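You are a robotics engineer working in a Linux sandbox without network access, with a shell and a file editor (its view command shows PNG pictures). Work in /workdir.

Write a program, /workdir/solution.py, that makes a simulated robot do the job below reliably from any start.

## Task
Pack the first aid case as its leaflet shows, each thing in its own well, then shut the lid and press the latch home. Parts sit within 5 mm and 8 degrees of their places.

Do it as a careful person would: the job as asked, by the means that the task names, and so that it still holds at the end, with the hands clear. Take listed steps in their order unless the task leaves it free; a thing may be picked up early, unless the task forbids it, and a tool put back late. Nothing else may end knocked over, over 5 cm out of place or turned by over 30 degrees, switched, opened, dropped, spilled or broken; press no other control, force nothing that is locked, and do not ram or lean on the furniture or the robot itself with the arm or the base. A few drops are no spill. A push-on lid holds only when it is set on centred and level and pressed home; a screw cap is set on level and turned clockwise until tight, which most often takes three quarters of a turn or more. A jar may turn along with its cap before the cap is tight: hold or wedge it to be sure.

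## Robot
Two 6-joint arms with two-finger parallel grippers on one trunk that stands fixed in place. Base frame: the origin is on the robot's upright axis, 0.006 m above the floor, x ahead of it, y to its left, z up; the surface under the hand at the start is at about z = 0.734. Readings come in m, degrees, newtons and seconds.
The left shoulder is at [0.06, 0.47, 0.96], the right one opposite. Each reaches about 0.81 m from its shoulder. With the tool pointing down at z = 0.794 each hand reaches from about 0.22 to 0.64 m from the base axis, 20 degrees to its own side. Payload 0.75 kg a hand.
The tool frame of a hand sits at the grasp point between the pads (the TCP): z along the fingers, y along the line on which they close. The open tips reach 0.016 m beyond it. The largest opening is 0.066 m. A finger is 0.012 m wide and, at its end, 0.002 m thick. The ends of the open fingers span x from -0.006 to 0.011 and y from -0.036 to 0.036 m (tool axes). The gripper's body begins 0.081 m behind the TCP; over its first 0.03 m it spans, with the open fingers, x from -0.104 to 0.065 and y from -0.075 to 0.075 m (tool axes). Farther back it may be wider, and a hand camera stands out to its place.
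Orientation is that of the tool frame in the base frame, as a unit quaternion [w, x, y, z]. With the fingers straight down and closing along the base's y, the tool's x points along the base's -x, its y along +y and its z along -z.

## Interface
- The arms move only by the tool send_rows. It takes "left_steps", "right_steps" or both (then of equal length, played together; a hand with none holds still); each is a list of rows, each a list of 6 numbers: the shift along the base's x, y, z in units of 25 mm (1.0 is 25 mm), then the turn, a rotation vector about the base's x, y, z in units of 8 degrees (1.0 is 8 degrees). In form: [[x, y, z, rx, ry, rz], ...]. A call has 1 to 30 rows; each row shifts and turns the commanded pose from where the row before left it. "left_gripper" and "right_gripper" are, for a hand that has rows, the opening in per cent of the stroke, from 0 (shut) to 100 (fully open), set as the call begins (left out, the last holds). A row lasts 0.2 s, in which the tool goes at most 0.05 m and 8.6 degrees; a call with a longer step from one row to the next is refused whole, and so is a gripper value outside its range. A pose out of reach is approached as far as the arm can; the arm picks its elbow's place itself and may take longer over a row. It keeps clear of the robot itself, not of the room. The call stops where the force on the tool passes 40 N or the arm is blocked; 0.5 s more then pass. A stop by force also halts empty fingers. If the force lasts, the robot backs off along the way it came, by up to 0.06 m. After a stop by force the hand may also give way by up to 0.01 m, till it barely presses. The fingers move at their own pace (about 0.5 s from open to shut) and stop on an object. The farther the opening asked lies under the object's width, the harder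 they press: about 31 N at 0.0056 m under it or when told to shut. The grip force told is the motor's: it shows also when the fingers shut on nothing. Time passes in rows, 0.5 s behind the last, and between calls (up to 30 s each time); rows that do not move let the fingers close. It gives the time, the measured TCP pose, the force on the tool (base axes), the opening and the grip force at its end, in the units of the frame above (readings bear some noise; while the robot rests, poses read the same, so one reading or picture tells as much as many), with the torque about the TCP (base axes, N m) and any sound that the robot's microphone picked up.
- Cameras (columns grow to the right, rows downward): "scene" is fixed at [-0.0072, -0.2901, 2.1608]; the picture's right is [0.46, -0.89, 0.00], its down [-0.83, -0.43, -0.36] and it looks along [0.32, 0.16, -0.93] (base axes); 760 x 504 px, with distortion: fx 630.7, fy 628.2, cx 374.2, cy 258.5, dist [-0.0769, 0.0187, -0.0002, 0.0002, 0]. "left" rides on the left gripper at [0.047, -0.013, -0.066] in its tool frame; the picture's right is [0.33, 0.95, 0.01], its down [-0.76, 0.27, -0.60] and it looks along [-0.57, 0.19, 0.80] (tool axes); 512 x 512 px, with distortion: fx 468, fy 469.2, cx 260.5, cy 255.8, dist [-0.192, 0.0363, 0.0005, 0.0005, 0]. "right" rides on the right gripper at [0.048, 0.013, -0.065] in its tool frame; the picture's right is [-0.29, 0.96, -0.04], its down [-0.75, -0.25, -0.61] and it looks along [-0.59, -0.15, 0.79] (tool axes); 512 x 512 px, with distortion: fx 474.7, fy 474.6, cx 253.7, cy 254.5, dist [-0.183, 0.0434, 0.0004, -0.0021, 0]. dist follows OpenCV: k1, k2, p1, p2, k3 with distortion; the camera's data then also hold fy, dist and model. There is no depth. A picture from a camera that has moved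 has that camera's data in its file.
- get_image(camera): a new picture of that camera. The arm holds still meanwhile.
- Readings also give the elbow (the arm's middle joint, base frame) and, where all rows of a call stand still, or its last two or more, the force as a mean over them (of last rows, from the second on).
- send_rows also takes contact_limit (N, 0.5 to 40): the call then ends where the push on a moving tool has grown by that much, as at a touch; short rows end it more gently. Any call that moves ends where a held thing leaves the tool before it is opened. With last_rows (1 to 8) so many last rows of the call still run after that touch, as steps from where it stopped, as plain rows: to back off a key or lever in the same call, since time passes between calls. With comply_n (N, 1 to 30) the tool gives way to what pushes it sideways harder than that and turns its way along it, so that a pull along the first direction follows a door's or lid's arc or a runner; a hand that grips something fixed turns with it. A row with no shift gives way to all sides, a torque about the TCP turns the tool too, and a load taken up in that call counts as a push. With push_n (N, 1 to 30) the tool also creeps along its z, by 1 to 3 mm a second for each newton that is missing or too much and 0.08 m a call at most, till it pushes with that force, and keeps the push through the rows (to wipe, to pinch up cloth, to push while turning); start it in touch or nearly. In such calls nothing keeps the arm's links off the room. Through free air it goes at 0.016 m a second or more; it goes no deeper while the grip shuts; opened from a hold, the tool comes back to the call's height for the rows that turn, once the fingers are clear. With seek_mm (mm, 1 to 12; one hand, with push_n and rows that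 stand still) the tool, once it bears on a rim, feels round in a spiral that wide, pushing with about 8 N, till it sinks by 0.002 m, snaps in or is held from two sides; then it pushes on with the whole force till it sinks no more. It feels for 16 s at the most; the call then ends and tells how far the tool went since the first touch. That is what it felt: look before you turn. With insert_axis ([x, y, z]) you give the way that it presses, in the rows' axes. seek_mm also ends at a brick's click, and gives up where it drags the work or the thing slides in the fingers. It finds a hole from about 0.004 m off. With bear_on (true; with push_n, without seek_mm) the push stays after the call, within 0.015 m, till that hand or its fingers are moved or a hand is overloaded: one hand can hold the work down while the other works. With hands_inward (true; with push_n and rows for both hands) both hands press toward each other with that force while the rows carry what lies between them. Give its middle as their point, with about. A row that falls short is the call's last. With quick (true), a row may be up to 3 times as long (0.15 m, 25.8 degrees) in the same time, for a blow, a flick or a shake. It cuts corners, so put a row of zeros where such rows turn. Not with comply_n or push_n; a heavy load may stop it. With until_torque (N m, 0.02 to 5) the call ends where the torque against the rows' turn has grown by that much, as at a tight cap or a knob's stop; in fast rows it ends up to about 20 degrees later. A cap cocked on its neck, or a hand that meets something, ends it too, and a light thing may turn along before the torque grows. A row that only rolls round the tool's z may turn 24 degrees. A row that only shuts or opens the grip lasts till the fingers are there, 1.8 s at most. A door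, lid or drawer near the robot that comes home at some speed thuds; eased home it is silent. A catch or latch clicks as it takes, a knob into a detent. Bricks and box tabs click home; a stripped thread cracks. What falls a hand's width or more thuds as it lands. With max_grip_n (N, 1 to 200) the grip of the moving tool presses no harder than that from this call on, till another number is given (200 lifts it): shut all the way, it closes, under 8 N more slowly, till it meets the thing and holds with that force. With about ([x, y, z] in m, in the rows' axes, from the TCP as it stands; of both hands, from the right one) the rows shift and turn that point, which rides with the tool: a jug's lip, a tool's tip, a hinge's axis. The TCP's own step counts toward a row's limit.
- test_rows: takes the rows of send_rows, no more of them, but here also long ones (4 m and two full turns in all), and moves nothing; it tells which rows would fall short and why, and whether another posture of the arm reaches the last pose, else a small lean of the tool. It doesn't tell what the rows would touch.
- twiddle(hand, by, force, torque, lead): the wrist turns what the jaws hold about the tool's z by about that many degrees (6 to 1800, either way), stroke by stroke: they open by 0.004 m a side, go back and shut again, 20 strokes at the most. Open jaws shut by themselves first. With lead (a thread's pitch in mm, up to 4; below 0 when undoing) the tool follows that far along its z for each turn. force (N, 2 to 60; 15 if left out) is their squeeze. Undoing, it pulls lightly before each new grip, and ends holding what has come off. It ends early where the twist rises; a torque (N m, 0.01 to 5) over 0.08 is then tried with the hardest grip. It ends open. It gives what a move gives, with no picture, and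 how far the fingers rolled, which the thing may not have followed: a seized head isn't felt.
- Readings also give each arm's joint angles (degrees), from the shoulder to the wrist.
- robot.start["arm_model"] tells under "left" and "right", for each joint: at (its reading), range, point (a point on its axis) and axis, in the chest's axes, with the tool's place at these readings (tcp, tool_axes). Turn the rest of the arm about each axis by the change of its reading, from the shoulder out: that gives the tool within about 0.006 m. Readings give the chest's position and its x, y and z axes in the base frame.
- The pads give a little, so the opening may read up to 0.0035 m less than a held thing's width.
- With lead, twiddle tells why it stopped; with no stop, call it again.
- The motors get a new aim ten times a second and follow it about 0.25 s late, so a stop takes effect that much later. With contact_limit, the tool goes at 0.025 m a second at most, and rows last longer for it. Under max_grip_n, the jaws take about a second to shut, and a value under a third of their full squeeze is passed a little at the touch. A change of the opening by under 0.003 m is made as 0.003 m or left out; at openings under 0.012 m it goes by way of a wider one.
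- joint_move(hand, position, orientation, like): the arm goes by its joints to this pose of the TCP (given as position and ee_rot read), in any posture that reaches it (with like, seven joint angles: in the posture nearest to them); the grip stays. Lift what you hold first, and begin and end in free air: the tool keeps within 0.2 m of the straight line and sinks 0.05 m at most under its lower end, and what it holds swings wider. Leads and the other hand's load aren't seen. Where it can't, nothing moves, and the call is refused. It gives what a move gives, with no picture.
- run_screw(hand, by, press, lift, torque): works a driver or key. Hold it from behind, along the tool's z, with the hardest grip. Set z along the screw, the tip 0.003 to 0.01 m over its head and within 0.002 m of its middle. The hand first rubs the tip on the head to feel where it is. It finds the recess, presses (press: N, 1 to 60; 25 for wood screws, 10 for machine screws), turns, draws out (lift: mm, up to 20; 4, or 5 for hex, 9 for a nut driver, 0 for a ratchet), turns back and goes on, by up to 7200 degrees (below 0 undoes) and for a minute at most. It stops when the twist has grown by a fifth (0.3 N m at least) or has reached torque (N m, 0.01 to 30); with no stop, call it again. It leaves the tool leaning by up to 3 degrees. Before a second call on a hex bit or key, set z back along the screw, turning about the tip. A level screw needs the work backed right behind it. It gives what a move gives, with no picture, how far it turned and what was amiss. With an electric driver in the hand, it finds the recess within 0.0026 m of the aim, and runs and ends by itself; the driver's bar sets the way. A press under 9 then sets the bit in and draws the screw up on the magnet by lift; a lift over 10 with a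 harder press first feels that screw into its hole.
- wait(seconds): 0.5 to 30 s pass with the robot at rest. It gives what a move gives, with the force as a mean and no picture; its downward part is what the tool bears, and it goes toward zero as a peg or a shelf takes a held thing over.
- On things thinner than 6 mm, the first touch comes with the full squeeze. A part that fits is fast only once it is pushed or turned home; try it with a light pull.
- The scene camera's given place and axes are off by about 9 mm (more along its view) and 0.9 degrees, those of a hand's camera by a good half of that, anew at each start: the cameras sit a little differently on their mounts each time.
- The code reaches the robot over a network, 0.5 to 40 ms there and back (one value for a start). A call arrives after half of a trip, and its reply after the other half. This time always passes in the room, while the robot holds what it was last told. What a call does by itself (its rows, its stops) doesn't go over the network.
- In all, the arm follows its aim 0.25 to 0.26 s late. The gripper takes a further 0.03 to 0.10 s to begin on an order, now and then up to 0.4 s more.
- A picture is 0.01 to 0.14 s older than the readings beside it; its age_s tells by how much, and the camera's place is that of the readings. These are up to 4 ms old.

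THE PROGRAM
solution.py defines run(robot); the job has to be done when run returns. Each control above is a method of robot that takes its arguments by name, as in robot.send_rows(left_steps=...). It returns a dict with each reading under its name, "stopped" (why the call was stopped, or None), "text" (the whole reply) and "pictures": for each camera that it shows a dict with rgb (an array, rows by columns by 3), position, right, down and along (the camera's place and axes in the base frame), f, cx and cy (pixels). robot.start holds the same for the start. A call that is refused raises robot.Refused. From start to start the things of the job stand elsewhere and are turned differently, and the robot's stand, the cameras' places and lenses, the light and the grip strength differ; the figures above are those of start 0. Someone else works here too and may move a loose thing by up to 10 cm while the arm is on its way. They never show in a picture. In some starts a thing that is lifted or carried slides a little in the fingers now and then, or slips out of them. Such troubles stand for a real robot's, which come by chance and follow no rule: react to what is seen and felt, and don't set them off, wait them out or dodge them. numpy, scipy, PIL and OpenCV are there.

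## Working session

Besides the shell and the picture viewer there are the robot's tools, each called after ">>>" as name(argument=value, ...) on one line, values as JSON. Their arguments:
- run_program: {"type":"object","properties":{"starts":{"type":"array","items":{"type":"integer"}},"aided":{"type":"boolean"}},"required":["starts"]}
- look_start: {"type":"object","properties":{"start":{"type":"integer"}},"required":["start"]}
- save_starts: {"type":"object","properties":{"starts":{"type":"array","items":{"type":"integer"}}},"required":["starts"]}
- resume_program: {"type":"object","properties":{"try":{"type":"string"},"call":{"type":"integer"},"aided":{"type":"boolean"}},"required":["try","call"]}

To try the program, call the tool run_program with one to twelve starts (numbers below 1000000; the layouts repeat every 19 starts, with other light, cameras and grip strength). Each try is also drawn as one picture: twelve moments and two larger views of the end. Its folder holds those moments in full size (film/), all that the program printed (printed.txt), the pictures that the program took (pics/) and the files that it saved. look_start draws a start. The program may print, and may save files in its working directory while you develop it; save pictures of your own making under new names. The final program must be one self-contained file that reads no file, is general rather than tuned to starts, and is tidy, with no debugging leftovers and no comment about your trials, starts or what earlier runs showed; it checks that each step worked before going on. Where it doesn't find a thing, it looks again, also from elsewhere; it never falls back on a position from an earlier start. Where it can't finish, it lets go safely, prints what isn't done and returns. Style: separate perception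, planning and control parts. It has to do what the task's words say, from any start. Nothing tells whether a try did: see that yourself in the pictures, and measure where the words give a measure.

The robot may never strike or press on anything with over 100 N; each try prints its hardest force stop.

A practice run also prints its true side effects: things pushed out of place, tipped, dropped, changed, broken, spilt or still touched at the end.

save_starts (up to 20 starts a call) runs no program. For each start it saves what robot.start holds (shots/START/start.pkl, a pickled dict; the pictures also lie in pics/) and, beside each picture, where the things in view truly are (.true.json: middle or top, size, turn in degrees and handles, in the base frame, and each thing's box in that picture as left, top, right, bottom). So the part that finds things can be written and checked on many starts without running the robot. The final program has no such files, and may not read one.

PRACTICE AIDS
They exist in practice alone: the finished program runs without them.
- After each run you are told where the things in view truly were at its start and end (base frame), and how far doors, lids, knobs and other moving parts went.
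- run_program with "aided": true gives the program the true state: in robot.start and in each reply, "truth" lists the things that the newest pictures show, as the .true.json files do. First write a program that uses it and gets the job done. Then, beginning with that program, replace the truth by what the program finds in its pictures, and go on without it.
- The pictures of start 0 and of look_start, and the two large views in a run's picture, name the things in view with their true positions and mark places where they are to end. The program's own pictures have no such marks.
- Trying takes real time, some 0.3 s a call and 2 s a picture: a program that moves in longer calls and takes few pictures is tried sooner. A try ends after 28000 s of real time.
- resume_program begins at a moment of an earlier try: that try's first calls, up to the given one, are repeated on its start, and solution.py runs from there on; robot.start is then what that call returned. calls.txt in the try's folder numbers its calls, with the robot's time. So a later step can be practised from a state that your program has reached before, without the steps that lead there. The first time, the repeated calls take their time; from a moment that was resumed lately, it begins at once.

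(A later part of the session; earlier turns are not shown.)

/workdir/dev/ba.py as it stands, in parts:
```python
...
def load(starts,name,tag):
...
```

```bash
cd /workdir && cat src/10_shape.py src/30_edges.py
```

```text
# ==================================================================================================
# Models
# ==================================================================================================


class Shape:
    """A coloured solid made of upright boxes and of profiles turned about upright axes."""

    def __init__(self, spacing=3.0):
        self.spacing = spacing
        self.boxes = np.zeros((0, 9))  # low corner, high corner, colour
        self.bands = np.zeros((0, 9))  # axis x, y, then r0, z0, r1, z1, colour
        self.edges = np.zeros((0, 6))  # point, tangent

    def line(self, a, b):
        a, b = np.array(a, float), np.array(b, float)
        count = int(np.linalg.norm(b - a) / self.spacing)
        points = a + (b - a) * (np.arange(count)[:, None] + 0.5) / max(count, 1)
        self.edges = np.vstack([self.edges, np.c_[points * MM, np.tile(unit(b - a), (count, 1))]])

    def outline(self, xs, ys, z, cut=0.0):
        for k in (0, 1):
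            self.line((xs[0] + cut, ys[k], z), (xs[1] - cut, ys[k], z))
            self.line((xs[k], ys[0] + cut, z), (xs[k], ys[1] - cut, z))

    def circle(self, x, y, r, z):
        a = np.linspace(0, 2 * np.pi, int(2 * np.pi * r / self.spacing), endpoint=False)
        points = np.c_[x + r * np.cos(a), y + r * np.sin(a), z + 0 * a] * MM
        self.edges = np.vstack([self.edges, np.c_[points, -np.sin(a), np.cos(a), 0 * a]])

    def box(self, xs, ys, zs, colour, edges=True):
        corners = np.array([xs, ys, zs]).T.ravel() * MM
        self.boxes = np.vstack([self.boxes, np.r_[corners, colour]])
        if edges:
            for z in zs:
                self.outline(xs, ys, z)
            for x, y in itertools.product(xs, ys):
                self.line((x, y, zs[0]), (x, y, zs[1]))
        return self

    def walls(self, xs, ys, zs, wall, colour):
        self.box((xs[0], xs[0] + wall), ys, zs, colour, False)
        self.box((xs[1] - wall, xs[1]), ys, zs, colour, False)
        self.box(xs, (ys[0], ys[0] + wall), zs, colour, False)
        self.box(xs, (ys[1] - wall, ys[1]), zs, colour, False)

    def lathe(self, profile, x=0.0, y=0.0):
        """Profile rows: radius, height, colour of the band that ends there, is it a sharp edge."""
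        for (r0, z0, *_), (r1, z1, colour, _) in zip(profile, profile[1:]):
            band = np.r_[np.array([x, y, r0, z0, r1, z1]) * MM, colour]
            self.bands = np.vstack([self.bands, band])
        for r, z, _, sharp in profile:
            if sharp:
                self.circle(x, y, r, z)
        return self

    def finish(self):
        x, y, r0, z0, r1, z1 = self.bands[:, :6].T
        r = np.maximum(r0, r1)
        corners = np.vstack([self.boxes[:, :3], self.boxes[:, 3:6], np.c_[x - r, y - r, z0],
                             np.c_[x + r, y + r, z1]])
        self.middle, self.half = (corners.max(0) + corners.min(0)) / 2, np.ptp(corners, axis=0) / 2
        self.reach = np.linalg.norm(self.half)
        return self

    def edges_from(self, eye):
        """The sharp edges and the outlines of the round parts, as seen from `eye`."""
        found = [self.edges]
        for x, y, r0, z0, r1, z1 in self.bands[:, :6]:
            count = int(round(np.hypot(r1 - r0, z1 - z0) / (self.spacing * MM)))
            if z1 - z0 < MM or count == 0:
                continue
            slope = (r1 - r0) / (z1 - z0)
            cosine = (r0 + slope * (eye[2] - z0)) / max(np.hypot(eye[0] - x, eye[1] - y), 1e-9)
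            if abs(cosine) >= 1:
                continue
            for a in heading(eye - [x, y, 0]) + np.array([-1, 1]) * np.arccos(cosine):
                ends = np.array([[x + r * np.cos(a), y + r * np.sin(a), z]
                                 for r, z in ((r0, z0), (r1, z1))])
                points = ends[0] + (ends[1] - ends[0]) * (np.arange(count)[:, None] + 0.5) / count
                found.append(np.c_[points, np.tile(unit(ends[1] - ends[0]), (count, 1))])
        return np.vstack(found)

    def cast(self, eye, rays):
        """First hit of each ray: its parameter (inf for a miss), the normal and the colour."""
        depth, normal, colour = np.full(len(rays), np.inf), np.zeros_like(rays), np.zeros_like(rays)
        for table, hits in ((self.boxes, self._cast_boxes), (self.bands, self._cast_bands)):
            if len(table) and len(rays):
                t, n, c = hits(eye, rays)
                first = t < depth
                depth[first], normal[first], colour[first] = t[first], n[first], c[first]
        return depth, normal, colour

    def _cast_boxes(self, eye, rays):
        slowness = 1 / np.where(np.abs(rays) < 1e-9, 1e-9, rays).T[:, :, None]
        low = (self.boxes[:, :3] - eye).T[:, None, :] * slowness
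        high = (self.boxes[:, 3:6] - eye).T[:, None, :] * slowness
        entry = np.minimum(low, high)
        t = entry.max(0)
        t[(t > np.maximum(low, high).min(0)) | (t < 0)] = np.inf
        every, first = np.arange(len(rays)), t.argmin(1)
        normal = -np.sign(rays) * np.eye(3)[entry[:, every, first].argmax(0)]
        return t[every, first], normal, self.boxes[first, 6:]

    def _cast_bands(self, eye, rays):
        x, y, r0, z0, r1, z1 = self.bands[:, :6].T
        dx, dy, dz = rays.T[:, :, None]
        ex, ey, ez = eye[0] - x, eye[1] - y, eye[2] - z0
        rise, flare = z1 - z0, r1 - r0
        reach = r0 * rise + flare * ez
        a = rise ** 2 * (dx * dx + dy * dy) - (flare * dz) ** 2
        b = rise ** 2 * (ex * dx + ey * dy) - reach * flare * dz
        c = rise ** 2 * (ex * ex + ey * ey) - reach ** 2
        a = np.where(np.abs(a) < 1e-18, 1e-18, a)
        square = np.where(rise == 0, 0, b * b - a * c)
        root = np.sqrt(np.maximum(square, 0))
        best = np.full(a.shape, np.inf)
        for t in ((-b - root) / a, (-b + root) / a):
            radius = np.sqrt((ex + t * dx) ** 2 + (ey + t * dy) ** 2)
            part = np.where(rise == 0, (radius - r0) / np.where(flare == 0, 1, flare),
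                            (ez + t * dz) / np.where(rise == 0, 1, rise))
            best = np.where((square >= 0) & (t > 0) & (t < best) & (part >= 0) & (part <= 1), t, best)
        first = best.argmin(1)
        t = best[np.arange(len(rays)), first]
        hit = eye + np.minimum(t, 9)[:, None] * rays
        outward = unit(hit[:, :2] - self.bands[first, :2])
        return t, unit(np.c_[outward * rise[first, None], -flare[first]]), self.bands[first, 6:]


# ==================================================================================================
# Perception
# ==================================================================================================


def chroma(rgb):
    """Red and blue against green, as logarithms: nearly the same in light and shade."""
    log = np.log(np.asarray(rgb, np.float32) + 15)
    return np.stack([log[..., 0] - log[..., 1], log[..., 2] - log[..., 1]], -1)


def tint_distance(seen, wanted):
    """How far a chroma lies from the wanted one, which shade and glare may have paled."""
    part = np.clip((seen * wanted).sum(-1) / ((wanted ** 2).sum(-1) + 1e-6), 0.5, 1.25)
    return np.linalg.norm(seen - part[..., None] * wanted, axis=-1)


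class Picture:
    """A camera picture freed of its distortion."""

    def __init__(self, data):
        height, width = data["rgb"].shape[:2]
        margin = 24
        self.size = np.array([width, height]) + 2 * margin
        self.focal = float(data["f"])
        self.centre = np.array([data["cx"], data["cy"]]) + margin
        lens = np.array([[data["f"], 0, data["cx"]], [0, data.get("fy", data["f"]), data["cy"]], [0, 0, 1]])
        ideal = np.array([[self.focal, 0, self.centre[0]], [0, self.focal, self.centre[1]], [0, 0, 1]])
        u, v = cv2.initUndistortRectifyMap(lens, np.array(data.get("dist", np.zeros(5)), float), None,
                                           ideal, tuple(self.size), cv2.CV_32FC1)
        self.raw = cv2.remap(np.ascontiguousarray(data["rgb"]), u, v, cv2.INTER_CUBIC,
                             borderMode=cv2.BORDER_REPLICATE)
        self.valid = (u > 1) & (u < width - 2) & (v > 1) & (v < height - 2)
        self.gain = np.ones(3, np.float32)
        self._smooth = None

    @property
    def rgb(self):
        if self._smooth is None:
            self._smooth = cv2.GaussianBlur(self.raw.astype(np.float32), (0, 0), 0.6)
        return self._smooth

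    def project(self, points):
        return points[..., :2] / np.maximum(points[..., 2:], 1e-4) * self.focal + self.centre

    def rays(self, pixels):
        flat = (pixels - self.centre) / self.focal
        return np.concatenate([flat, np.ones_like(flat[..., :1])], -1)

    def shows(self, pixels):
        index = np.clip(np.round(pixels), 0, self.size - 1).astype(int)
        inside = np.all((pixels > 0) & (pixels < self.size - 1), -1)
        return inside & self.valid[index[..., 1], index[..., 0]]

    def colours(self, pixels):
        return self.gain * cv2.remap(self.rgb, pixels.astype(np.float32), None, cv2.INTER_LINEAR,
                                     borderMode=cv2.BORDER_REPLICATE)


def trace(solids, rays, up):
    """Depth, shaded colour and owner of what each ray meets among (shape, pose in the camera)."""
    depth, owner = np.full(len(rays), np.inf), np.full(len(rays), -1)
    colour = np.tile(np.array(TABLE, float), (len(rays), 1))
    directions = unit(rays)
    for number, (shape, pose) in enumerate(solids):
        middle = pose[:3, :3] @ shape.middle + pose[:3, 3]
        near = np.flatnonzero(middle @ middle - (directions @ middle) ** 2 < shape.reach ** 2)
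        t, normal, paint = shape.cast(inverse(pose)[:3, 3], rays[near] @ pose[:3, :3])
        first = t < depth[near]
        light = 0.45 + 0.55 * np.clip(normal[first] @ (up @ pose[:3, :3]), 0, 1)
        depth[near[first]], owner[near[first]] = t[first], number
        colour[near[first]] = paint[first] * light[:, None]
    return depth, colour, owner


class EdgeMatch:
    """The visible edges of one shape, each with the picture's edges that it might belong to.

    A step is a small motion of the shape in its own frame; `spread` is a square root of the
    covariance that is believed for it.
    """

    CANDIDATES = 8

    def __init__(self, picture, shape, pose, others, up, spread, most):
        edges = shape.edges_from(inverse(pose)[:3, 3])
        points = carry(pose, edges[:, :3])
        keep = np.flatnonzero((points[:, 2] > 0.015) & picture.shows(picture.project(points)))
        keep = thin_out(keep, 3 * most)
        solids = [(shape, pose)] + others
        depth = trace(solids, points[keep] / points[keep, 2:], up)[0]
        keep = thin_out(keep[depth > points[keep, 2] - 1.5 * MM], most)
        self.count = len(keep)
        if self.count < 8:
            return
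        local, points, tangent = edges[keep, :3], points[keep], edges[keep, 3:] @ pose[:3, :3].T
        self.index, self.pixels = keep, picture.project(points)
        along = unit(picture.project(points + 1e-4 * tangent) - self.pixels)
        self.normals = np.c_[-along[:, 1], along[:, 0]]
        self.zoom = picture.focal / points[:, 2]
        slope = np.c_[self.normals, -(self.normals * points[:, :2]).sum(1) / points[:, 2]]
        slope = self.zoom[:, None] * slope @ pose[:3, :3]
        self.jacobian = np.c_[slope, np.cross(local, slope)]
        self.doubt = np.sqrt(np.mean(np.sum((self.jacobian @ spread) ** 2, 1)))
        self.range = int(np.clip(3.5 * self.doubt + 5, 7, 110))
        sides = [trace(solids, picture.rays(self.pixels + k * 1.2 * self.normals), up) for k in (-1, 1)]
        self._search(picture, along, sides)

    def _search(self, picture, along, sides):
        offsets = np.arange(-self.range - 2, self.range + 3)
        track = self.pixels[:, None] + offsets[:, None] * self.normals[:, None]
        strips = [picture.colours(track + k * 2.0 * along[:, None]) for k in (-1, 0, 1)]
        strip = sum(strips) / 3
        across = np.linalg.norm(strip[:, 2:] - strip[:, :-2], axis=-1)
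        lengthwise = np.linalg.norm(strips[2] - strips[0], axis=-1)[:, 2:-2] / 2
        before, peak, after = across[:, :-2], across[:, 1:-1], across[:, 2:]
        seen = strip[:, :-4], strip[:, 4:]
        contrast = peak / (3 + 0.02 * (seen[0] + seen[1]).mean(-1))
        quality = (peak > before) * (peak >= after) * picture.shows(track[:, 2:-2])
        quality = quality * contrast ** 2 / (contrast ** 2 + 1) * peak ** 2 / (peak ** 2 + 6 * lengthwise ** 2 + 1)
        for colour, (_, wanted, owner) in zip(seen, sides):
            tint = chroma(wanted)[:, None]
            miss = tint_distance(chroma(colour), tint) / (0.11 + 0.22 * np.linalg.norm(tint, axis=-1))
            floor = np.where(owner == 0, 0.15, 0.6)[:, None]
            quality = quality * (floor + (1 - floor) * np.exp(-0.5 * miss ** 2))
        step = np.log((sides[1][1] + 15) / (sides[0][1] + 15))
        agreement = (unit(np.log((seen[1] + 15) / (seen[0] + 15))) * unit(step)[:, None]).sum(-1)
        trust = np.clip(np.linalg.norm(step, axis=-1), 0, np.where((sides[0][2] == 0) & (sides[1][2] == 0), 0.9, 0.6))
        quality = quality * (1 - trust[:, None] * np.clip(0.8 - agreement, 0, 1))
        place = offsets[2:-2] + np.clip(0.5 * (after - before) / (2 * peak - before - after + 1e-6), -0.5, 0.5)
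        best = np.argsort(-quality, 1)[:, :self.CANDIDATES]
        self.place, self.quality = np.take_along_axis(place, best, 1), np.take_along_axis(quality, best, 1)

    def _support(self, moved, width):
        return self.quality * np.exp(-0.5 * ((self.place - moved[..., None]) / width) ** 2)

    def explore(self, mean, spread, random):
        """The step that fits best, by a random search that narrows down from the belief."""
        effect, start = self.jacobian @ spread, self.jacobian @ mean
        grid = np.arange(-self.range - 3, self.range + 3.01, 0.5)
        rows = np.arange(self.count) * len(grid)
        guesses = random.normal(size=(2500 if self.doubt > 6 else 600, 6)) * 1.2
        width, jitter = max(1.2, 0.22 * self.doubt), 0.35
        inner = np.linalg.cholesky(np.linalg.inv(effect.T @ effect / self.count / max(self.doubt / 2, 1) ** 2 + np.eye(6)))
        for _ in range(7):
            table = self._support(np.tile(grid[:, None], self.count), width).max(-1).T
            table[:, [0, -1]] = 0
            cell = np.clip(np.round((guesses @ effect.T + start - grid[0]) * 2), 0, len(grid) - 1)
            score = table.ravel()[cell.astype(int) + rows].mean(1) - 0.002 * (guesses ** 2).sum(1)
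            elite = guesses[np.argsort(-score)[:25]]
            guesses = np.vstack([elite, np.repeat(elite, 16, 0) + jitter * random.normal(size=(400, 6)) @ inner.T])
            width, jitter = max(1.2, 0.68 * width), 0.72 * jitter
        return mean + spread @ elite[0]

    def refine(self, step, mean, spread):
        """Least squares from `step` on; leaves the measurement in `normal`, `pull` and `score`."""
        noise = np.hypot(0.6, 0.2 * MM * self.zoom)
        for widen in (3.0, 3.0, 2.2, 2.2, 1.6, 1.6, 1.6):
            support = self._support(self.jacobian @ step, widen * noise[:, None])
            self.target = self.place[np.arange(self.count), support.argmax(1)]
            self.weight = support.max(1)
            weighted = self.jacobian.T * self.weight / noise ** 2 * min(1.0, 70 / self.count)
            self.normal, self.pull = weighted @ self.jacobian, weighted @ self.target
            step = mean + spread @ np.linalg.solve(spread.T @ self.normal @ spread + np.eye(6),
                                                   spread.T @ (self.pull - self.normal @ mean))
        self.score = self.weight.mean()
        return step


def thin_out(items, most):
    return items[np.linspace(0, len(items) - 1, most).astype(int)] if len(items) > most else items


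def fit_pose(picture, shape, believed, spread, others, up):
    """Fits a shape to a picture. Returns the last match and the pose about which it was made."""
    random, pose = np.random.default_rng(0), believed
    for stage in range(4):
        mean = to_step(inverse(pose) @ believed)
        narrow = (1.0, 0.25, 0.0, 0.0)[stage]
        match = EdgeMatch(picture, shape, pose, others, up, spread * narrow, 250 if narrow else 600)
        if match.count < 8:
            return None, believed
        step = np.zeros(6)
        if match.doubt > 1.0:
            step = match.explore(mean * (stage == 0), spread * narrow, random)
        step = match.refine(step, mean, spread)
        if stage < 3:
            pose = pose @ to_pose(step)
    match.step = step
    return match, pose
```

```bash
cd /workdir && cat dev/kin0.py dev/ba.py dev/armfit.py solution.py; cat tmp/case.json; cat runs/006_start27/calls.txt | head -40
```

```text
from base0 import *
SH={'left':np.array([.06,.47,.96]),'right':np.array([.06,-.47,.96])}
SG={'left':np.array([-1,1,1,-1,1,-1.]),'right':np.ones(6)}
L1,A1,L2,L3=np.hypot(.05955,.3),np.arctan2(.05955,.3),.3,.1998
def rz(a): c,s=np.cos(a),np.sin(a); return np.array([[c,-s,0],[s,c,0],[0,0,1]])
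def ry(a): c,s=np.cos(a),np.sin(a); return np.array([[c,0,s],[0,1,0],[-s,0,c]])
def rx(a): c,s=np.cos(a),np.sin(a); return np.array([[1,0,0],[0,c,-s],[0,s,c]])
def fk(h,q):
    A=rz(q[0]); F=A@ry(q[1]+q[2]); R=F@rz(q[3])@ry(q[4])@rz(q[5])
    return SH[h]+(A@ry(q[1]+A1))[:,2]*L1+F[:,2]*L2+R[:,2]*L3,R
def ik(h,p,R):
    w=p-R[:,2]*L3-SH[h]; q0=np.arctan2(w[1],w[0]); d=np.linalg.norm(w)
    if d>L1+L2-.003: return None
    a=np.arctan2(np.hypot(w[0],w[1]),w[2])-np.arccos((L1*L1+d*d-L2*L2)/(2*L1*d))
    e=np.pi-np.arccos((L1*L1+L2*L2-d*d)/(2*L1*L2))
    M=(rz(q0)@ry(a+e)).T@R
    q=np.array([q0,a-A1,e+A1,np.arctan2(M[1,2],M[0,2]),np.arccos(M[2,2]),np.arctan2(M[2,1],-M[2,0])])
    lo,hi=np.radians([-170,-100,2,-170,10,-172]),np.radians([170,68,175,170,123,172])
    return q if np.all((q>lo)&(q<hi)) else None
def qm(o,h): return np.radians(np.delete(o[h+'_joint angles'],2))*SG[h]
class B2(B):
    def rows(s,h,poses,grip=None,**kw):
        p0,R0=s.cmd[h]; rows=[]
        for p,R in poses:
            rows.append([float(x) for x in np.r_[(p-p0)/.025,np.degrees(Rot.from_matrix(R@R0.T).as_rotvec())/8]]); p0,R0=p,R
        for i in range(0,len(rows),30):
            a={h+'_steps':rows[i:i+30]}
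            if grip is not None: a[h+'_gripper']=grip
            s.last=s.r.send_rows(**a,**kw)
            if s.last['stopped']: print('STOP',s.last['stopped'])
        s.cmd[h]=(p0,R0)
        s.log.append(dict(kind='move',h=h,cmd=(p0,R0),o={k:v for k,v in s.last.items() if k!='truth'}))
    def jm(s,h,q,grip=None):
        q0=ik(h,*s.cmd[h]); n=1
        while True:
            P=[fk(h,q0+(q-q0)*i/n) for i in range(n+1)]
            if all(np.linalg.norm(a[0]-b[0])<.04 and Rot.from_matrix(a[1]@b[1].T).magnitude()<.14 for a,b in zip(P,P[1:])): break
            n+=1
        s.rows(h,P[1:],grip)
    def go(s,h,p,R,grip=None):
        q=ik(h,np.array(p),R)
        if q is None: print('no ik',h,p); return False
        s.jm(h,q,grip); return True
    def campose(s,h,pos,target,down):
        z=unit(np.array(target)-pos); x=unit(np.cross(down,z)); Rc=np.array([x,np.cross(z,x),z]).T
        R=Rot.from_matrix(Rc@s.cam[h][1].T).as_matrix()
        return np.array(pos)-R@s.cam[h][0],R
    def pic(s,c,tag=''):
        o=s.r.get_image(camera=c); s.log.append(dict(kind='pic',h=c,tag=tag,pic=o['pictures'][c],truth=o.get('truth'),o={k:v for k,v in s.last.items() if k not in('truth','pictures')})); return o
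    def save(s): pickle.dump((s.r.start,s.log),open('log.pkl','wb'))
D=np.diag([-1.,1,-1])
import sys,pickle,time,json; sys.path.insert(0,'/workdir/dev')
for f in ('00_geometry','10_shape','30_edges'): exec(open(f'/workdir/src/{f}.py').read())
np.set_printoptions(suppress=True,linewidth=200)
TABLE=(150,178,158); WHITE=(240,240,240)
def case_shape(p):
    g=type('g',(),p); s=Shape()
    s.box((-133,133),(-g.cy,g.cy),(1,4),WHITE,False)
    s.walls((-133,133),(-g.cy,g.cy),(1,g.cz),g.cw,WHITE)
    s.outline((-133,133),(-g.cy,g.cy),g.cz,8.01); s.outline((-133+g.cw,133-g.cw),(-g.cy+g.cw,g.cy-g.cw),g.cz,6.01)
    s.box((g.d0,g.d1),(-g.cy+g.cw,g.cy-g.cw),(4,g.dz),WHITE)
    for k in(-1,1): s.box((g.l0,g.l1),sorted((k*g.ly,k*(g.cy-g.cw))),(g.lz-3,g.lz),WHITE,False); s.outline((g.l0,g.l1),sorted((k*g.ly,k*(g.cy-g.cw))),g.lz)
    def well(x,y,a,b,z,c):
        s.walls((x-a,x+a),(y-b,y+b),(4,z),g.w,c)
        s.outline((x-a,x+a),(y-b,y+b),z); s.outline((x-a,x+a),(y-b,y+b),4)
        s.outline((x-a+g.w,x+a-g.w),(y-b+g.w,y+b-g.w),4); s.outline((x-a+g.w,x+a-g.w),(y-b+g.w,y+b-g.w),z-g.ch)
        for i in(-1,1):
            for j in(-1,1): s.line((x+i*a,y+j*b,4),(x+i*a,y+j*b,z))
    def ring(x,y,r,z,c): s.lathe([(r,4,c,1),(r,z,c,1),(r-g.rw/2,z,c,0),(r-g.rw,z-g.rch,c,1),(r-g.rw,4,c,1)],x,y)
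    for k in(-1,0,1): well(g.bx,k*g.by,g.ba,g.bb,g.bz,(220,194,150))
    well(g.yx,0,g.ya,g.yb,g.yz,(222,195,50)); well(g.px,g.py,g.pa,g.pb,g.pz,(134,91,175)); well(g.wx,0,g.wa,g.wb,g.wz,(205,205,205))
    ring(g.sx,g.sy,g.sr,g.sz,(112,164,205)); ring(g.sx,-g.sy,g.sr,g.sz,(165,100,40)); ring(g.rx,g.ry,g.rr,g.rz,(205,75,55))
    return s.finish()
CASE0=dict(cy=80.9,cz=96.1,cw=2.6,d0=-7.6,d1=-5.3,dz=78.1,l0=-128.1,l1=-9.2,ly=73.1,lz=60.1,w=2.9,ch=1.1,rw=2.9,rch=1.1,bx=16.7,by=51.5,ba=20.3,bb=20.1,bz=48.2,yx=57.6,ya=19.4,yb=41.7,yz=39.9,px=-36.8,py=32.7,pa=19.2,pb=30.3,pz=21.2,wx=-91.8,wa=27.1,wb=58.6,wz=20.5,sx=104.1,sy=39.6,sr=26.3,sz=42.9,rx=-37.4,ry=-34.1,rr=25.1,rz=21.2)
SC=[1.0339,1.0125,0.9924,0.969,0.973,0.9887,0.9441,0.9869,0.939,0.9576,1.0191,0.9761,0.9829,0.9842,0.9451,0.9663,0.9483,0.971,0.9623]
def campose(c):
    T=np.eye(4); T[:3,:3]=Rotation.from_matrix(np.array([c['right'],c['down'],c['along']]).T).as_matrix(); T[:3,3]=c['position']; return T
def load(starts,name,tag):
    V=[]
    for s in starts:
        st,log=pickle.load(open(f'/workdir/runs/005_start{s}/log.pkl','rb'))
        t=[t for t in st['truth'] if t['name']==name][0]
        B=shift(t['centre'][0],t['centre'][1],t['foot_top_z'][0])@turn(2,t['yaw']*DEG)
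        for i,l in enumerate(log):
            if l.get('tag')==tag:
                T=scaled(inverse(campose(l['pic']))@B,1/SC[s%19]); V.append(dict(s=s,i=i,h=l['h'],pic=Picture(l['pic']),T0=T,T=T.copy(),B=B,cam=campose(l['pic']),o=l['o']))
    return V
def spread_cam(T,t,r):
    J=np.array([to_step(inverse(T)@to_pose(np.eye(6)[k]*1e-4)@T)/1e-4 for k in range(6)]).T
    return J*np.r_[[t]*3,[r]*3]
def draw(v,shape,z=2,others=[]):
    im=cv2.resize(v['pic'].raw[...,::-1],None,fx=z,fy=z,interpolation=cv2.INTER_CUBIC)
    m=EdgeMatch(v['pic'],shape,v['T'],others,v['T'][:3,2],np.zeros((6,6)),3000); m.refine(np.zeros(6),np.zeros(6),np.eye(6)*1e-9)
    for p,w in zip(m.pixels,m.weight): cv2.circle(im,tuple(int(x) for x in ((p+.5)*z-.5)*16),16,(0,int(255*min(1,w*2)),int(255*(1-min(1,w*2)))),-1,cv2.LINE_AA,4)
    return im
def ba(V,build,p,iters,wid):
    keys=list(p)
    for it in range(iters):
        sh=build(p); sk=[build({**p,k:p[k]+1e-5}) for k in keys]
        H=np.eye(len(keys))*.5; g=np.zeros(len(keys)); keep=[]
        for v in V:
            m=EdgeMatch(v['pic'],sh,v['T'],[],v['T'][:3,2],np.zeros((6,6)),1200); v['pic']._smooth=None
            eye=inverse(v['T'])[:3,3]; e0=sh.edges_from(eye)
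            Jp=[]
            for k in sk:
                e=k.edges_from(eye); Jp.append((((e-e0)[m.index,:3]/1e-5)*m.jacobian[:,:3]).sum(1) if len(e)==len(e0) else np.zeros(m.count))
            sup=m._support(np.zeros(m.count),wid[it]); tg=m.place[np.arange(m.count),sup.argmax(1)]; w=sup.max(1); v['score']=w.mean()
            J=np.c_[m.jacobian,np.array(Jp).T]; A=(J.T*w)@J; b=(J.T*w)@tg
            Ai=np.linalg.inv(A[:6,:6]+np.eye(6)*100); H+=A[6:,6:]-A[6:,:6]@Ai@A[:6,6:]; g+=b[6:]-A[6:,:6]@Ai@b[:6]; keep.append((Ai,A[:6,6:],b[:6]))
        d=np.linalg.solve(H,g)*1.3
        for v,(Ai,A,b) in zip(V,keep): v['T']=v['T']@to_pose(Ai@(b-A@d))
        p={k:p[k]+x for k,x in zip(keys,d)}; print(it,'%.3f %.2f'%(np.mean([v['score'] for v in V]),abs(d).max()),keys[abs(d).argmax()],end='; ')
    print('\n',{k:round(float(x),2) for k,x in p.items()}); return p
def initial(V,sh):
    t=time.time()
    for v in V:
        m,T=fit_pose(v['pic'],sh,v['T0'],spread_cam(v['T0'],.008,2.2*DEG),[],v['T0'][:3,2]); v['T']=T@to_pose(m.step); v['score']=m.score; v['N']=m.normal; v['pic']._smooth=None
    print((time.time()-t)/len(V),np.array([v['score']*100 for v in V]).astype(int))
exec(open('dev/ba.py').read())
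import kin0
from scipy.optimize import least_squares
V=pickle.load(open('tmp/poses.pkl','rb'))
def FK(h,q):
    A=shift(*kin0.SH[h])@turn(2,q[...,0]); U=A@turn(1,q[...,1]); F=U@shift(.05955,0,.3)@turn(1,q[...,2]); W=F@shift(0,0,.3)@turn(2,q[...,3]); P=W@turn(1,q[...,4]); T=P@turn(2,q[...,5])@shift(0,0,.1998)
    return A,U,F,W,P,T
def torque(h,q):
    A,U,F,W,P,T=FK(h,q); ax=[A[...,:3,2],U[...,:3,1],F[...,:3,1],W[...,:3,2],P[...,:3,1],T[...,:3,2]]; org=[f[...,:3,3] for f in (A,U,F,W,P,P)]
    M=[(1,.80,U,(.012,0,.207)),(2,.79,F,(0,0,.106)),(3,.32,W,(0,0,-.049)),(4,.41,P,(.01,0,.047)),(5,.72,T,(-.01,0,-.10))]
    t=np.zeros(q.shape)
    for last,m,f,c in M:
        c=carry(f,np.array([c]))[...,0,:]
        for j in range(last+1): t[...,j]+=(np.cross(c-org[j],[0,0,-9.81*m])*ax[j]).sum(-1)
    return t
def pose(o,h):
    T=shift(*o[h+'_position']); T[:3,:3]=kin0.q2R(o[h+'_ee_rot']); return T
import sys; sys.path.insert(0,'/workdir/dev')
from kin0 import *
def run(robot):
    b=B2(robot); rng=np.random.default_rng(1); H=('left','right')
    for h in H: b.cmd[h]=(b.cmd[h][0]+[0,0,.009],D)
    Q={h:ik(h,*b.cmd[h]) for h in H}
    def both(t,prof=None):
        n=1
        while True:
            fr=np.linspace(0,1,n+1) if prof is None else prof
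            P={h:[fk(h,Q[h]+(t[h]-Q[h])*f) for f in fr] for h in H}
            if prof or all(np.linalg.norm(a[0]-c[0])<.045 and Rot.from_matrix(a[1]@c[1].T).magnitude()<.145 for h in H for a,c in zip(P[h],P[h][1:])): break
            n+=1
        rows={h:[[float(x) for x in np.r_[(c[0]-a[0])/.025,np.degrees(Rot.from_matrix(c[1]@a[1].T).as_rotvec())/8]] for a,c in zip(P[h],P[h][1:])] for h in H}
        for i in range(0,len(fr)-1,30):
            b.last=robot.send_rows(**{h+'_steps':rows[h][i:i+30] for h in H})
            if b.last['stopped']: print(b.last['stopped'])
        Q.update(t); b.log.append(dict(kind='both',cmd=dict(t),prof=prof,o={k:v for k,v in b.last.items() if k not in('truth','text')}))
    both({h:Q[h]-np.radians([0,14,0,0,0,0]) for h in H})
    for q in ([45,-25,85,0,120,0],[5,-25,85,0,120,0],[75,-35,85,-15,100,80],[45,-5,60,0,80,165],[15,-20,70,0,80,165],[-20,-20,70,0,85,165]):
        both({h:np.radians(q)*SG[h] for h in H})
        for h in H: b.pic(h,'survey')
    b.pic('scene')
    c={h:np.radians([0,15,50,0,100,0])*SG[h] for h in H}; both(c)
    for h in H: b.pic(h,'close')
    for k in range(60):
        t={}
        for h in H:
            d=rng.choice([0,.3,.6,1,2,3],6)*np.where(rng.uniform(-1,1,6)>(Q[h]-c[h])/np.radians(5),1,-1); t[h]=Q[h]+np.radians(d)
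        both(t,[[0,.5,1],[0,.4,.7,.9,1],[0,.3,.55,.75,.88,.96,1,1]][k%3])
    b.save()
{"cy": 81.11877108264217, "cz": 93.0257703329235, "cw": 2.439261325408534, "d0": -7.739665488444282, "d1": -5.1144899129825365, "dz": 76.25247461882935, "l0": -129.9363046365494, "l1": -7.79307270769979, "ly": 73.982315426725, "lz": 61.39625890800173, "w": 3.1996364987341606, "ch": 1.4094712280274468, "rw": 2.910391483091933, "rch": 1.9607449312343959, "bx": 16.72313557761559, "by": 51.37795337319157, "ba": 19.953784573737238, "bb": 19.977667113959388, "bz": 47.50330432999709, "yx": 57.295147546249, "ya": 19.46167054838338, "yb": 41.644593293819035, "yz": 37.431120383532246, "px": -36.57103336040751, "py": 32.53533261510067, "pa": 19.36428192886352, "pb": 30.26619476942952, "pz": 18.461824100854283, "wx": -91.80761605573926, "wa": 27.245711293179873, "wb": 58.821292719724276, "wz": 18.139987934120402, "sx": 103.70068203207626, "sy": 39.5135188710157, "sr": 26.31908307421672, "sz": 42.83233820329656, "rx": -36.54002655636176, "ry": -34.64354964544297, "rr": 24.953818470841007, "rz": 18.67411364261833}1 1.2 s send_rows
2 3.0 s send_rows
3 3.0 s get_image
4 3.0 s get_image
5 4.5 s send_rows
6 4.5 s get_image
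7 4.5 s get_image
8 6.6 s send_rows
9 6.6 s get_image
10 6.6 s get_image
11 10.0 s send_rows
12 10.0 s get_image
13 10.0 s get_image
14 11.8 s send_rows
15 11.8 s get_image
16 11.8 s get_image
17 13.5 s send_rows
18 13.5 s get_image
19 13.5 s get_image
20 13.6 s get_image
21 15.7 s send_rows
22 15.7 s get_image
23 15.7 s get_image
24 16.8 s send_rows
25 18.1 s send_rows
26 20.0 s send_rows
27 21.2 s send_rows
28 22.5 s send_rows
29 24.4 s send_rows
30 25.3 s send_rows
31 26.6 s send_rows
32 27.9 s send_rows
33 28.7 s send_rows
34 30.2 s send_rows
35 32.1 s send_rows
36 33.5 s send_rows
37 34.9 s send_rows
38 36.8 s send_rows
39 37.9 s send_rows
40 39.3 s send_rows
```

View /workdir/start0/pics/000_scene.png

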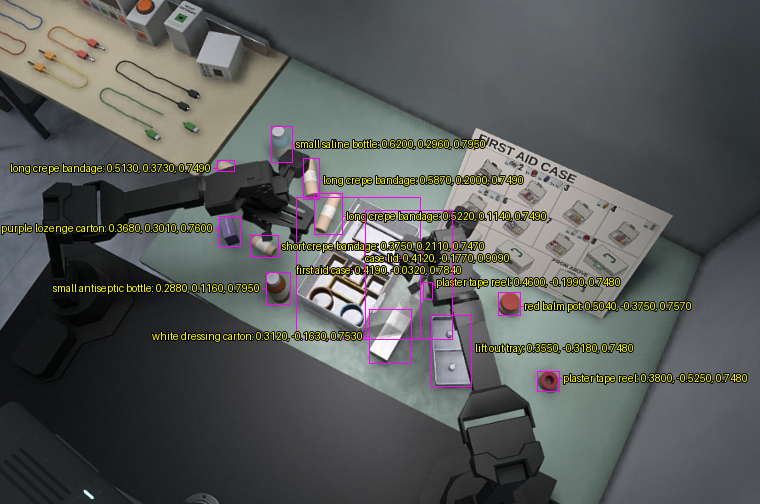

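```bash
cd /workdir && ls runs/006_start27 runs/006_start27/film; cat runs/006_start27/printed.txt | head -20; cat tmp/survey.txt | head -40; python3 -c "
import json
print(open('shots/1/pics/000_scene.true.json').read()[:5000])"
```

```text
runs/006_start27:
calls.txt
film
film.png
log.pkl
pics
printed.txt
solution.py

runs/006_start27/film:
00_0s.png
01_12s.png
02_14s.png
03_25s.png
04_38s.png
05_49s.png
06_55s.png
07_66s.png
08_77s.png
09_88s.png
10_94s.png
11_100s.png
stopped in row 7 (right hand): the arm was blocked; the commanded pose is now the measured one
stopped in row 5 (right hand): the force on the tool passed its limit at 40 N (the readings are from after the stop); the commanded pose is now the measured one
stopped in row 8 (right hand): the arm was blocked (hand on something outside); the commanded pose is now the measured one
stopped in row 2 (right hand): the force on the tool passed its limit at 40 N (the readings are from after the stop); the commanded pose is now the measured one
START 0 [-0.0072 -0.2901  2.1608] 630.7 (504, 760, 3) [0.3411, 0.0973, 1.032] [0.3635, -0.2073, 1.0504]
   case lid [0.412, -0.177, 0.909] [[0.326, -0.178, 0.997]] [1.0, -0.05, 0.0] [0.415, -0.118, 0.836] 110.0
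   first aid case [0.419, -0.032, 0.784] [0.275, 0.182, 0.099] 177.0 0 [0.734, 0.833]
   green latch [0.412, -0.192, 1.011] [[0.412, -0.194, 1.031]] [1.0, -0.05, 0.0] [0.412, -0.188, 0.996] 70.0
   lift out tray [0.355, -0.318, 0.748] [0.123, 0.159, 0.029] -61.0 0 [0.734, 0.763]
   long crepe bandage [0.513, 0.373, 0.749] len 0.100 dia 0.030 yaw 86 0.763
   long crepe bandage [0.522, 0.114, 0.749] len 0.101 dia 0.031 yaw 6 0.763
   long crepe bandage [0.587, 0.2, 0.749] len 0.101 dia 0.031 yaw 36 0.763
   plaster tape reel [0.38, -0.525, 0.748] [0.04, 0.04, 0.028] 125.0 0 [0.734, 0.762]
   plaster tape reel [0.46, -0.199, 0.748] [0.04, 0.04, 0.028] 101.0 0 [0.734, 0.762]
   purple lozenge carton [0.368, 0.301, 0.76] [0.031, 0.053, 0.051] 135.0 0 [0.734, 0.785]
   red balm pot [0.504, -0.375, 0.757] [0.043, 0.043, 0.046] -78.0 0 [0.734, 0.78]
   short crepe bandage [0.375, 0.211, 0.747] len 0.060 dia 0.028 yaw 83 0.76
   small antiseptic bottle [0.288, 0.116, 0.795] [0.046, 0.046, 0.121] 84.0 0 [0.734, 0.855]
   small saline bottle [0.62, 0.296, 0.795] [0.046, 0.046, 0.121] -180.0 0 [0.734, 0.855]
   white dressing carton [0.312, -0.163, 0.753] [0.047, 0.112, 0.037] 87.0 0 [0.734, 0.771]
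   yellow plaster carton [0.445, 0.336, 0.774] [0.031, 0.076, 0.079] 23.0 0 [0.734, 0.814]
START 1 [ 0.0807 -0.1956  2.1619] 637.1 (504, 760, 3) [0.3848, 0.1623, 0.9703] [0.295, -0.1971, 1.1018]
   case lid [0.601, -0.032, 0.907] [[0.62, -0.114, 0.992]] [-0.18, 0.98, 0.0] [0.543, -0.042, 0.835] 110.0
   first aid case [0.46, -0.057, 0.784] [0.269, 0.178, 0.097] -80.0 0 [0.736, 0.832]
   green latch [0.615, -0.029, 1.007] [[0.617, -0.029, 1.026]] [-0.18, 0.98, 0.0] [0.611, -0.03, 0.992] 70.0
   lift out tray [0.401, -0.305, 0.75] [0.121, 0.155, 0.028] -85.0 0 [0.736, 0.764]
   long crepe bandage [0.26, 0.269, 0.75] len 0.099 dia 0.030 yaw 79 0.764
   long crepe bandage [0.46, 0.305, 0.75] len 0.099 dia 0.031 yaw 84 0.764
   long crepe bandage [0.589, 0.304, 0.75] len 0.099 dia 0.030 yaw 159 0.764
   plaster tape reel [0.565, -0.363, 0.749] [0.039, 0.039, 0.027] -148.0 0 [0.736, 0.763]
   plaster tape reel [0.634, -0.154, 0.749] [0.039, 0.039, 0.027] -99.0 0 [0.736, 0.763]
   purple lozenge carton [0.364, 0.341, 0.761] [0.03, 0.052, 0.05] -84.0 0 [0.736, 0.786]
   red balm pot [0.525, -0.284, 0.758] [0.042, 0.042, 0.045] 18.0 0 [0.736, 0.781]
   short crepe bandage [0.357, 0.263, 0.748] len 0.059 dia 0.028 yaw 156 0.761
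   small antiseptic bottle [0.28, 0.094, 0.795] [0.045, 0.045, 0.119] 39.0 0 [0.736, 0.854]
   small saline bottle [0.421, 0.17, 0.795] [0.045, 0.045, 0.119] 67.0 0 [0.736, 0.854]
   white dressing carton [0.505, -0.453, 0.754] [0.046, 0.11, 0.036] 130.0 0 [0.736, 0.772]
   yellow plaster carton [0.547, 0.125, 0.775] [0.03, 0.075, 0.078] 77.0 0 [0.736, 0.813]
START 2 [ 0.0788 -0.543   2.2512] 637.1 (504, 760, 3) [0.352, 0.0382, 0.9838] [0.3341, -0.2526, 1.1109]
   case lid [0.537, -0.283, 0.917] [[0.534, -0.366, 1.001]] [0.08, 1.0, 0.0] [0.48, -0.278, 0.846] 110.0
   first aid case [0.398, -0.271, 0.797] [0.264, 0.175, 0.095] -95.0 0 [0.749, 0.844]
   green latch [0.551, -0.284, 1.015] [[0.553, -0.284, 1.034]] [0.08, 1.0, 0.0] [0.548, -0.284, 1.001] 70.0
   lift out tray [0.462, -0.504, 0.763] [0.118, 0.153, 0.027] -101.0 0 [0.749, 0.777]
   long crepe bandage [0.334, 0.229, 0.763] len 0.097 dia 0.029 yaw 13 0.777
{"time_s": 0.0, "things": [{"name": "first aid case", "centre": [0.46, -0.057, 0.784], "size": [0.269, 0.178, 0.097], "yaw": -80.0, "tilt": 0, "foot_top_z": [0.736, 0.832], "box": [295, 224, 421, 311]}, {"name": "white dressing carton", "centre": [0.505, -0.453, 0.754], "size": [0.046, 0.11, 0.036], "yaw": 130.0, "tilt": 0, "foot_top_z": [0.736, 0.772], "box": [509, 266, 553, 319]}, {"name": "purple lozenge carton", "centre": [0.364, 0.341, 0.761], "size": [0.03, 0.052, 0.05], "yaw": -84.0, "tilt": 0, "foot_top_z": [0.736, 0.786], "box": [171, 262, 194, 288]}, {"name": "yellow plaster carton", "centre": [0.547, 0.125, 0.775], "size": [0.03, 0.075, 0.078], "yaw": 77.0, "tilt": 0, "foot_top_z": [0.736, 0.813], "box": [278, 198, 308, 241]}, {"name": "small saline bottle", "centre": [0.421, 0.17, 0.795], "size": [0.045, 0.045, 0.119], "yaw": 67.0, "tilt": 0, "foot_top_z":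 [0.736, 0.854], "box": [246, 257, 272, 279]}, {"name": "small antiseptic bottle", "centre": [0.28, 0.094, 0.795], "size": [0.045, 0.045, 0.119], "yaw": 39.0, "tilt": 0, "foot_top_z": [0.736, 0.854], "box": [261, 318, 287, 345]}, {"name": "red balm pot", "centre": [0.525, -0.284, 0.758], "size": [0.042, 0.042, 0.045], "yaw": 18.0, "tilt": 0, "foot_top_z": [0.736, 0.781], "box": [451, 256, 472, 279]}, {"name": "long crepe bandage", "centre": [0.46, 0.305, 0.75], "corners": [[0.439, 0.258, 0.748], [0.469, 0.254, 0.752], [0.48, 0.352, 0.748], [0.45, 0.355, 0.752]], "top_z": 0.764}, {"name": "long crepe bandage", "centre": [0.26, 0.269, 0.75], "corners": [[0.236, 0.223, 0.748], [0.265, 0.217, 0.752], [0.284, 0.314, 0.748], [0.255, 0.32, 0.752]], "top_z": 0.764, "box": [178, 310, 222, 339]}, {"name": "long crepe bandage", "centre": [0.589, 0.304, 0.75], "corners": [[0.538, 0.308, 0.752], [0.63, 0.272, 0.748], [0.64, 0.3, 0.752], [0.548, 0.335, 0.748]], "top_z": 0.764, "box": [211, 173, 244, 207]}, {"name": "lift out tray", "centre": [0.401, -0.305, 0.75], "size": [0.121, 0.155, 0.028], "yaw": -85.0, "tilt": 0, "foot_top_z": [0.736, 0.764], "box": [442, 285, 490, 349]}, {"name": "short crepe bandage", "centre": [0.357, 0.263, 0.748], "corners": [[0.324, 0.262, 0.748], [0.378, 0.238, 0.754], [0.389, 0.263, 0.748], [0.335, 0.287, 0.754]], "top_z": 0.761, "box": [203, 273, 228, 299]}, {"name": "plaster tape reel", "centre": [0.565, -0.363, 0.749], "size": [0.039, 0.039, 0.027], "yaw": -148.0, "tilt": 0, "foot_top_z": [0.736, 0.763], "box": [488, 251, 507, 270]}, {"name": "plaster tape reel", "centre": [0.634, -0.154, 0.749], "size": [0.039, 0.039, 0.027], "yaw": -99.0, "tilt": 0, "foot_top_z": [0.736, 0.763], "box": [408, 205, 425, 224]}, {"name": "case lid", "centre": [0.601, -0.032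, 0.907], "handles": [[0.62, -0.114, 0.992]], "moves": "turns", "axis": [-0.18, 0.98, 0.0], "pivot": [0.543, -0.042, 0.835], "now": 110.0, "shut_open": [0.0, 110.0], "box": [295, 157, 427, 230]}, {"name": "green latch", "centre": [0.615, -0.029, 1.007], "handles": [[0.617, -0.029, 1.026]], "moves": "turns", "axis": [-0.18, 0.98, 0.0], "pivot": [0.611, -0.03, 0.992], "now": 70.0, "shut_open": [0.0, 80.0], "box": [341, 157, 380, 171]}]}
```

View /workdir/runs/006_start27/film.png

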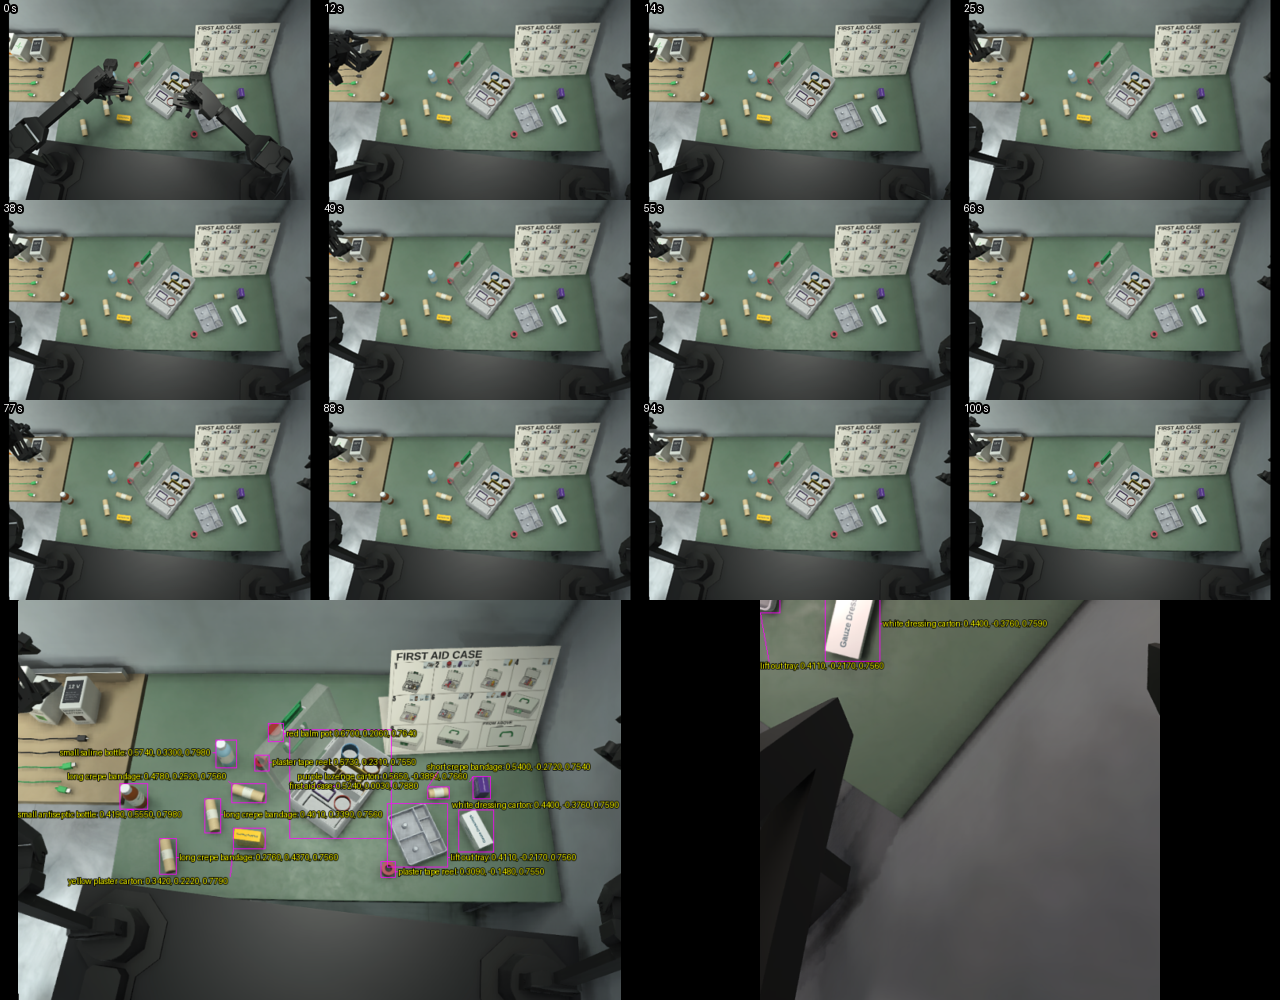

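```bash
cd /workdir && cat > tmp/a.py <<'E'
import pickle,numpy as np,cv2
np.set_printoptions(suppress=True,precision=3,linewidth=200)
st,log=pickle.load(open('runs/006_start27/log.pkl','rb'))
for l in log[:24]:
    if l['kind']=='both':
        o=l['o']; print(np.degrees(l['cmd']['right']),o['right_joint angles'],o['right_position'],o['right_force'],o['stopped'])
ims=[l['pic']['rgb'][...,::-1] for l in log if l.get('tag')=='survey']
L=ims[0::2];R=ims[1::2]
im=np.vstack([np.hstack(L[:3]),np.hstack(L[3:]),np.hstack(R[:3]),np.hstack(R[3:])])
cv2.imwrite('tmp/v.png',cv2.resize(im,None,fx=.75,fy=.75,interpolation=cv2.INTER_AREA))
E
python3 tmp/a.py; grep -A16 "START 8 " tmp/survey.txt
```

```text
[53.339  9.747 58.344  0.    97.909 53.339] [53.7, 11.6, 0.0, 59.2, -0.3, 97.5, 53.4] [0.3232, -0.1139, 1.1448] [-0.8, 0.6, -5.9] None
[ 45. -25.  85.   0. 120.   0.] [45.0, -23.9, 0.0, 84.3, 0.3, 119.6, 0.2] [0.1963, -0.3322, 1.2068] [3.1, 5.3, 6.5] None
[  5. -25.  85.   0. 120.   0.] [5.0, -24.6, 0.0, 84.8, 0.5, 120.0, -0.4] [0.248, -0.4521, 1.2073] [1.9, 0.4, 1.6] None
[ 75. -35.  85. -15. 100.  80.] [63.0, -32.5, 0.0, 84.7, -12.5, 103.3, 68.4] [0.1912, -0.3058, 1.2505] [6.8, -1.6, 2.3] stopped in row 7 (right hand): the arm was blocked; the commanded pose is now the measured one
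[ 45.  -5.  60.   0.  80. 165.] [34.2, -0.8, 0.0, 57.0, 14.0, 85.3, 152.6] [0.3852, -0.1908, 1.2763] [-8.7, -5.0, -11.9] None
[ 15. -20.  70.   0.  80. 165.] [1.9, -12.8, 0.0, 66.3, 16.7, 83.7, 151.4] [0.4211, -0.4011, 1.3048] [10.0, 1.2, 12.6] None
[-20. -20.  70.   0.  85. 165.] [-18.0, -12.8, 0.0, 65.7, 15.7, 86.6, 153.4] [0.4148, -0.529, 1.3007] [-0.4, 2.0, 1.1] stopped in row 5 (right hand): the force on the tool passed its limit at 40 N (the readings are from after the stop); the commanded pose is now the measured one
[  0.  15.  50.   0. 100.   0.] [-7.4, 11.9, 0.0, 31.5, 7.5, 114.3, 122.1] [0.4609, -0.4979, 1.2756] [-8.8, 2.1, -14.4] stopped in row 8 (right hand): the arm was blocked (hand on something outside); the commanded pose is now the measured one
[ 0. 15. 47. -2. 97. -1.] [-7.2, 16.4, 0.0, 19.7, 6.6, 115.5, 122.5] [0.4717, -0.5014, 1.2984] [-9.8, 8.6, -14.7] None
START 8 [-0.2859  0.5593  2.0239] 630.7 (504, 760, 3) [0.3504, 0.2282, 1.0231] [0.3441, -0.0832, 1.0263]
   case lid [0.59, 0.117, 0.901] [[0.66, 0.081, 0.981]] [-0.87, 0.5, 0.0] [0.563, 0.071, 0.835] 110.0
   first aid case [0.524, 0.003, 0.788] [0.25, 0.165, 0.09] -30.0 0 [0.743, 0.833]
   green latch [0.597, 0.129, 0.995] [[0.598, 0.131, 1.012]] [-0.87, 0.5, 0.0] [0.595, 0.126, 0.981] 70.0
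   lift out tray [0.411, -0.217, 0.756] [0.112, 0.144, 0.026] -62.0 0 [0.743, 0.769]
   long crepe bandage [0.276, 0.437, 0.756] len 0.091 dia 0.028 yaw 23 0.769
   long crepe bandage [0.401, 0.339, 0.756] len 0.092 dia 0.028 yaw 21 0.769
   long crepe bandage [0.478, 0.252, 0.756] len 0.091 dia 0.027 yaw 77 0.769
   plaster tape reel [0.309, -0.148, 0.755] [0.036, 0.036, 0.025] 52.0 0 [0.743, 0.768]
   plaster tape reel [0.573, 0.231, 0.755] [0.036, 0.036, 0.025] 13.0 0 [0.743, 0.768]
   purple lozenge carton [0.565, -0.389, 0.766] [0.028, 0.048, 0.046] 99.0 0 [0.743, 0.789]
   red balm pot [0.67, 0.206, 0.764] [0.039, 0.039, 0.042] -114.0 0 [0.743, 0.784]
   short crepe bandage [0.54, -0.272, 0.754] len 0.055 dia 0.025 yaw 106 0.766
   small antiseptic bottle [0.419, 0.555, 0.798] [0.042, 0.042, 0.11] 23.0 0 [0.743, 0.853]
   small saline bottle [0.574, 0.33, 0.798] [0.042, 0.042, 0.11] -157.0 0 [0.743, 0.853]
   white dressing carton [0.44, -0.376, 0.759] [0.043, 0.102, 0.033] -61.0 0 [0.743, 0.776]
   yellow plaster carton [0.342, 0.222, 0.779] [0.028, 0.069, 0.072] -1.0 0 [0.743, 0.815]
```

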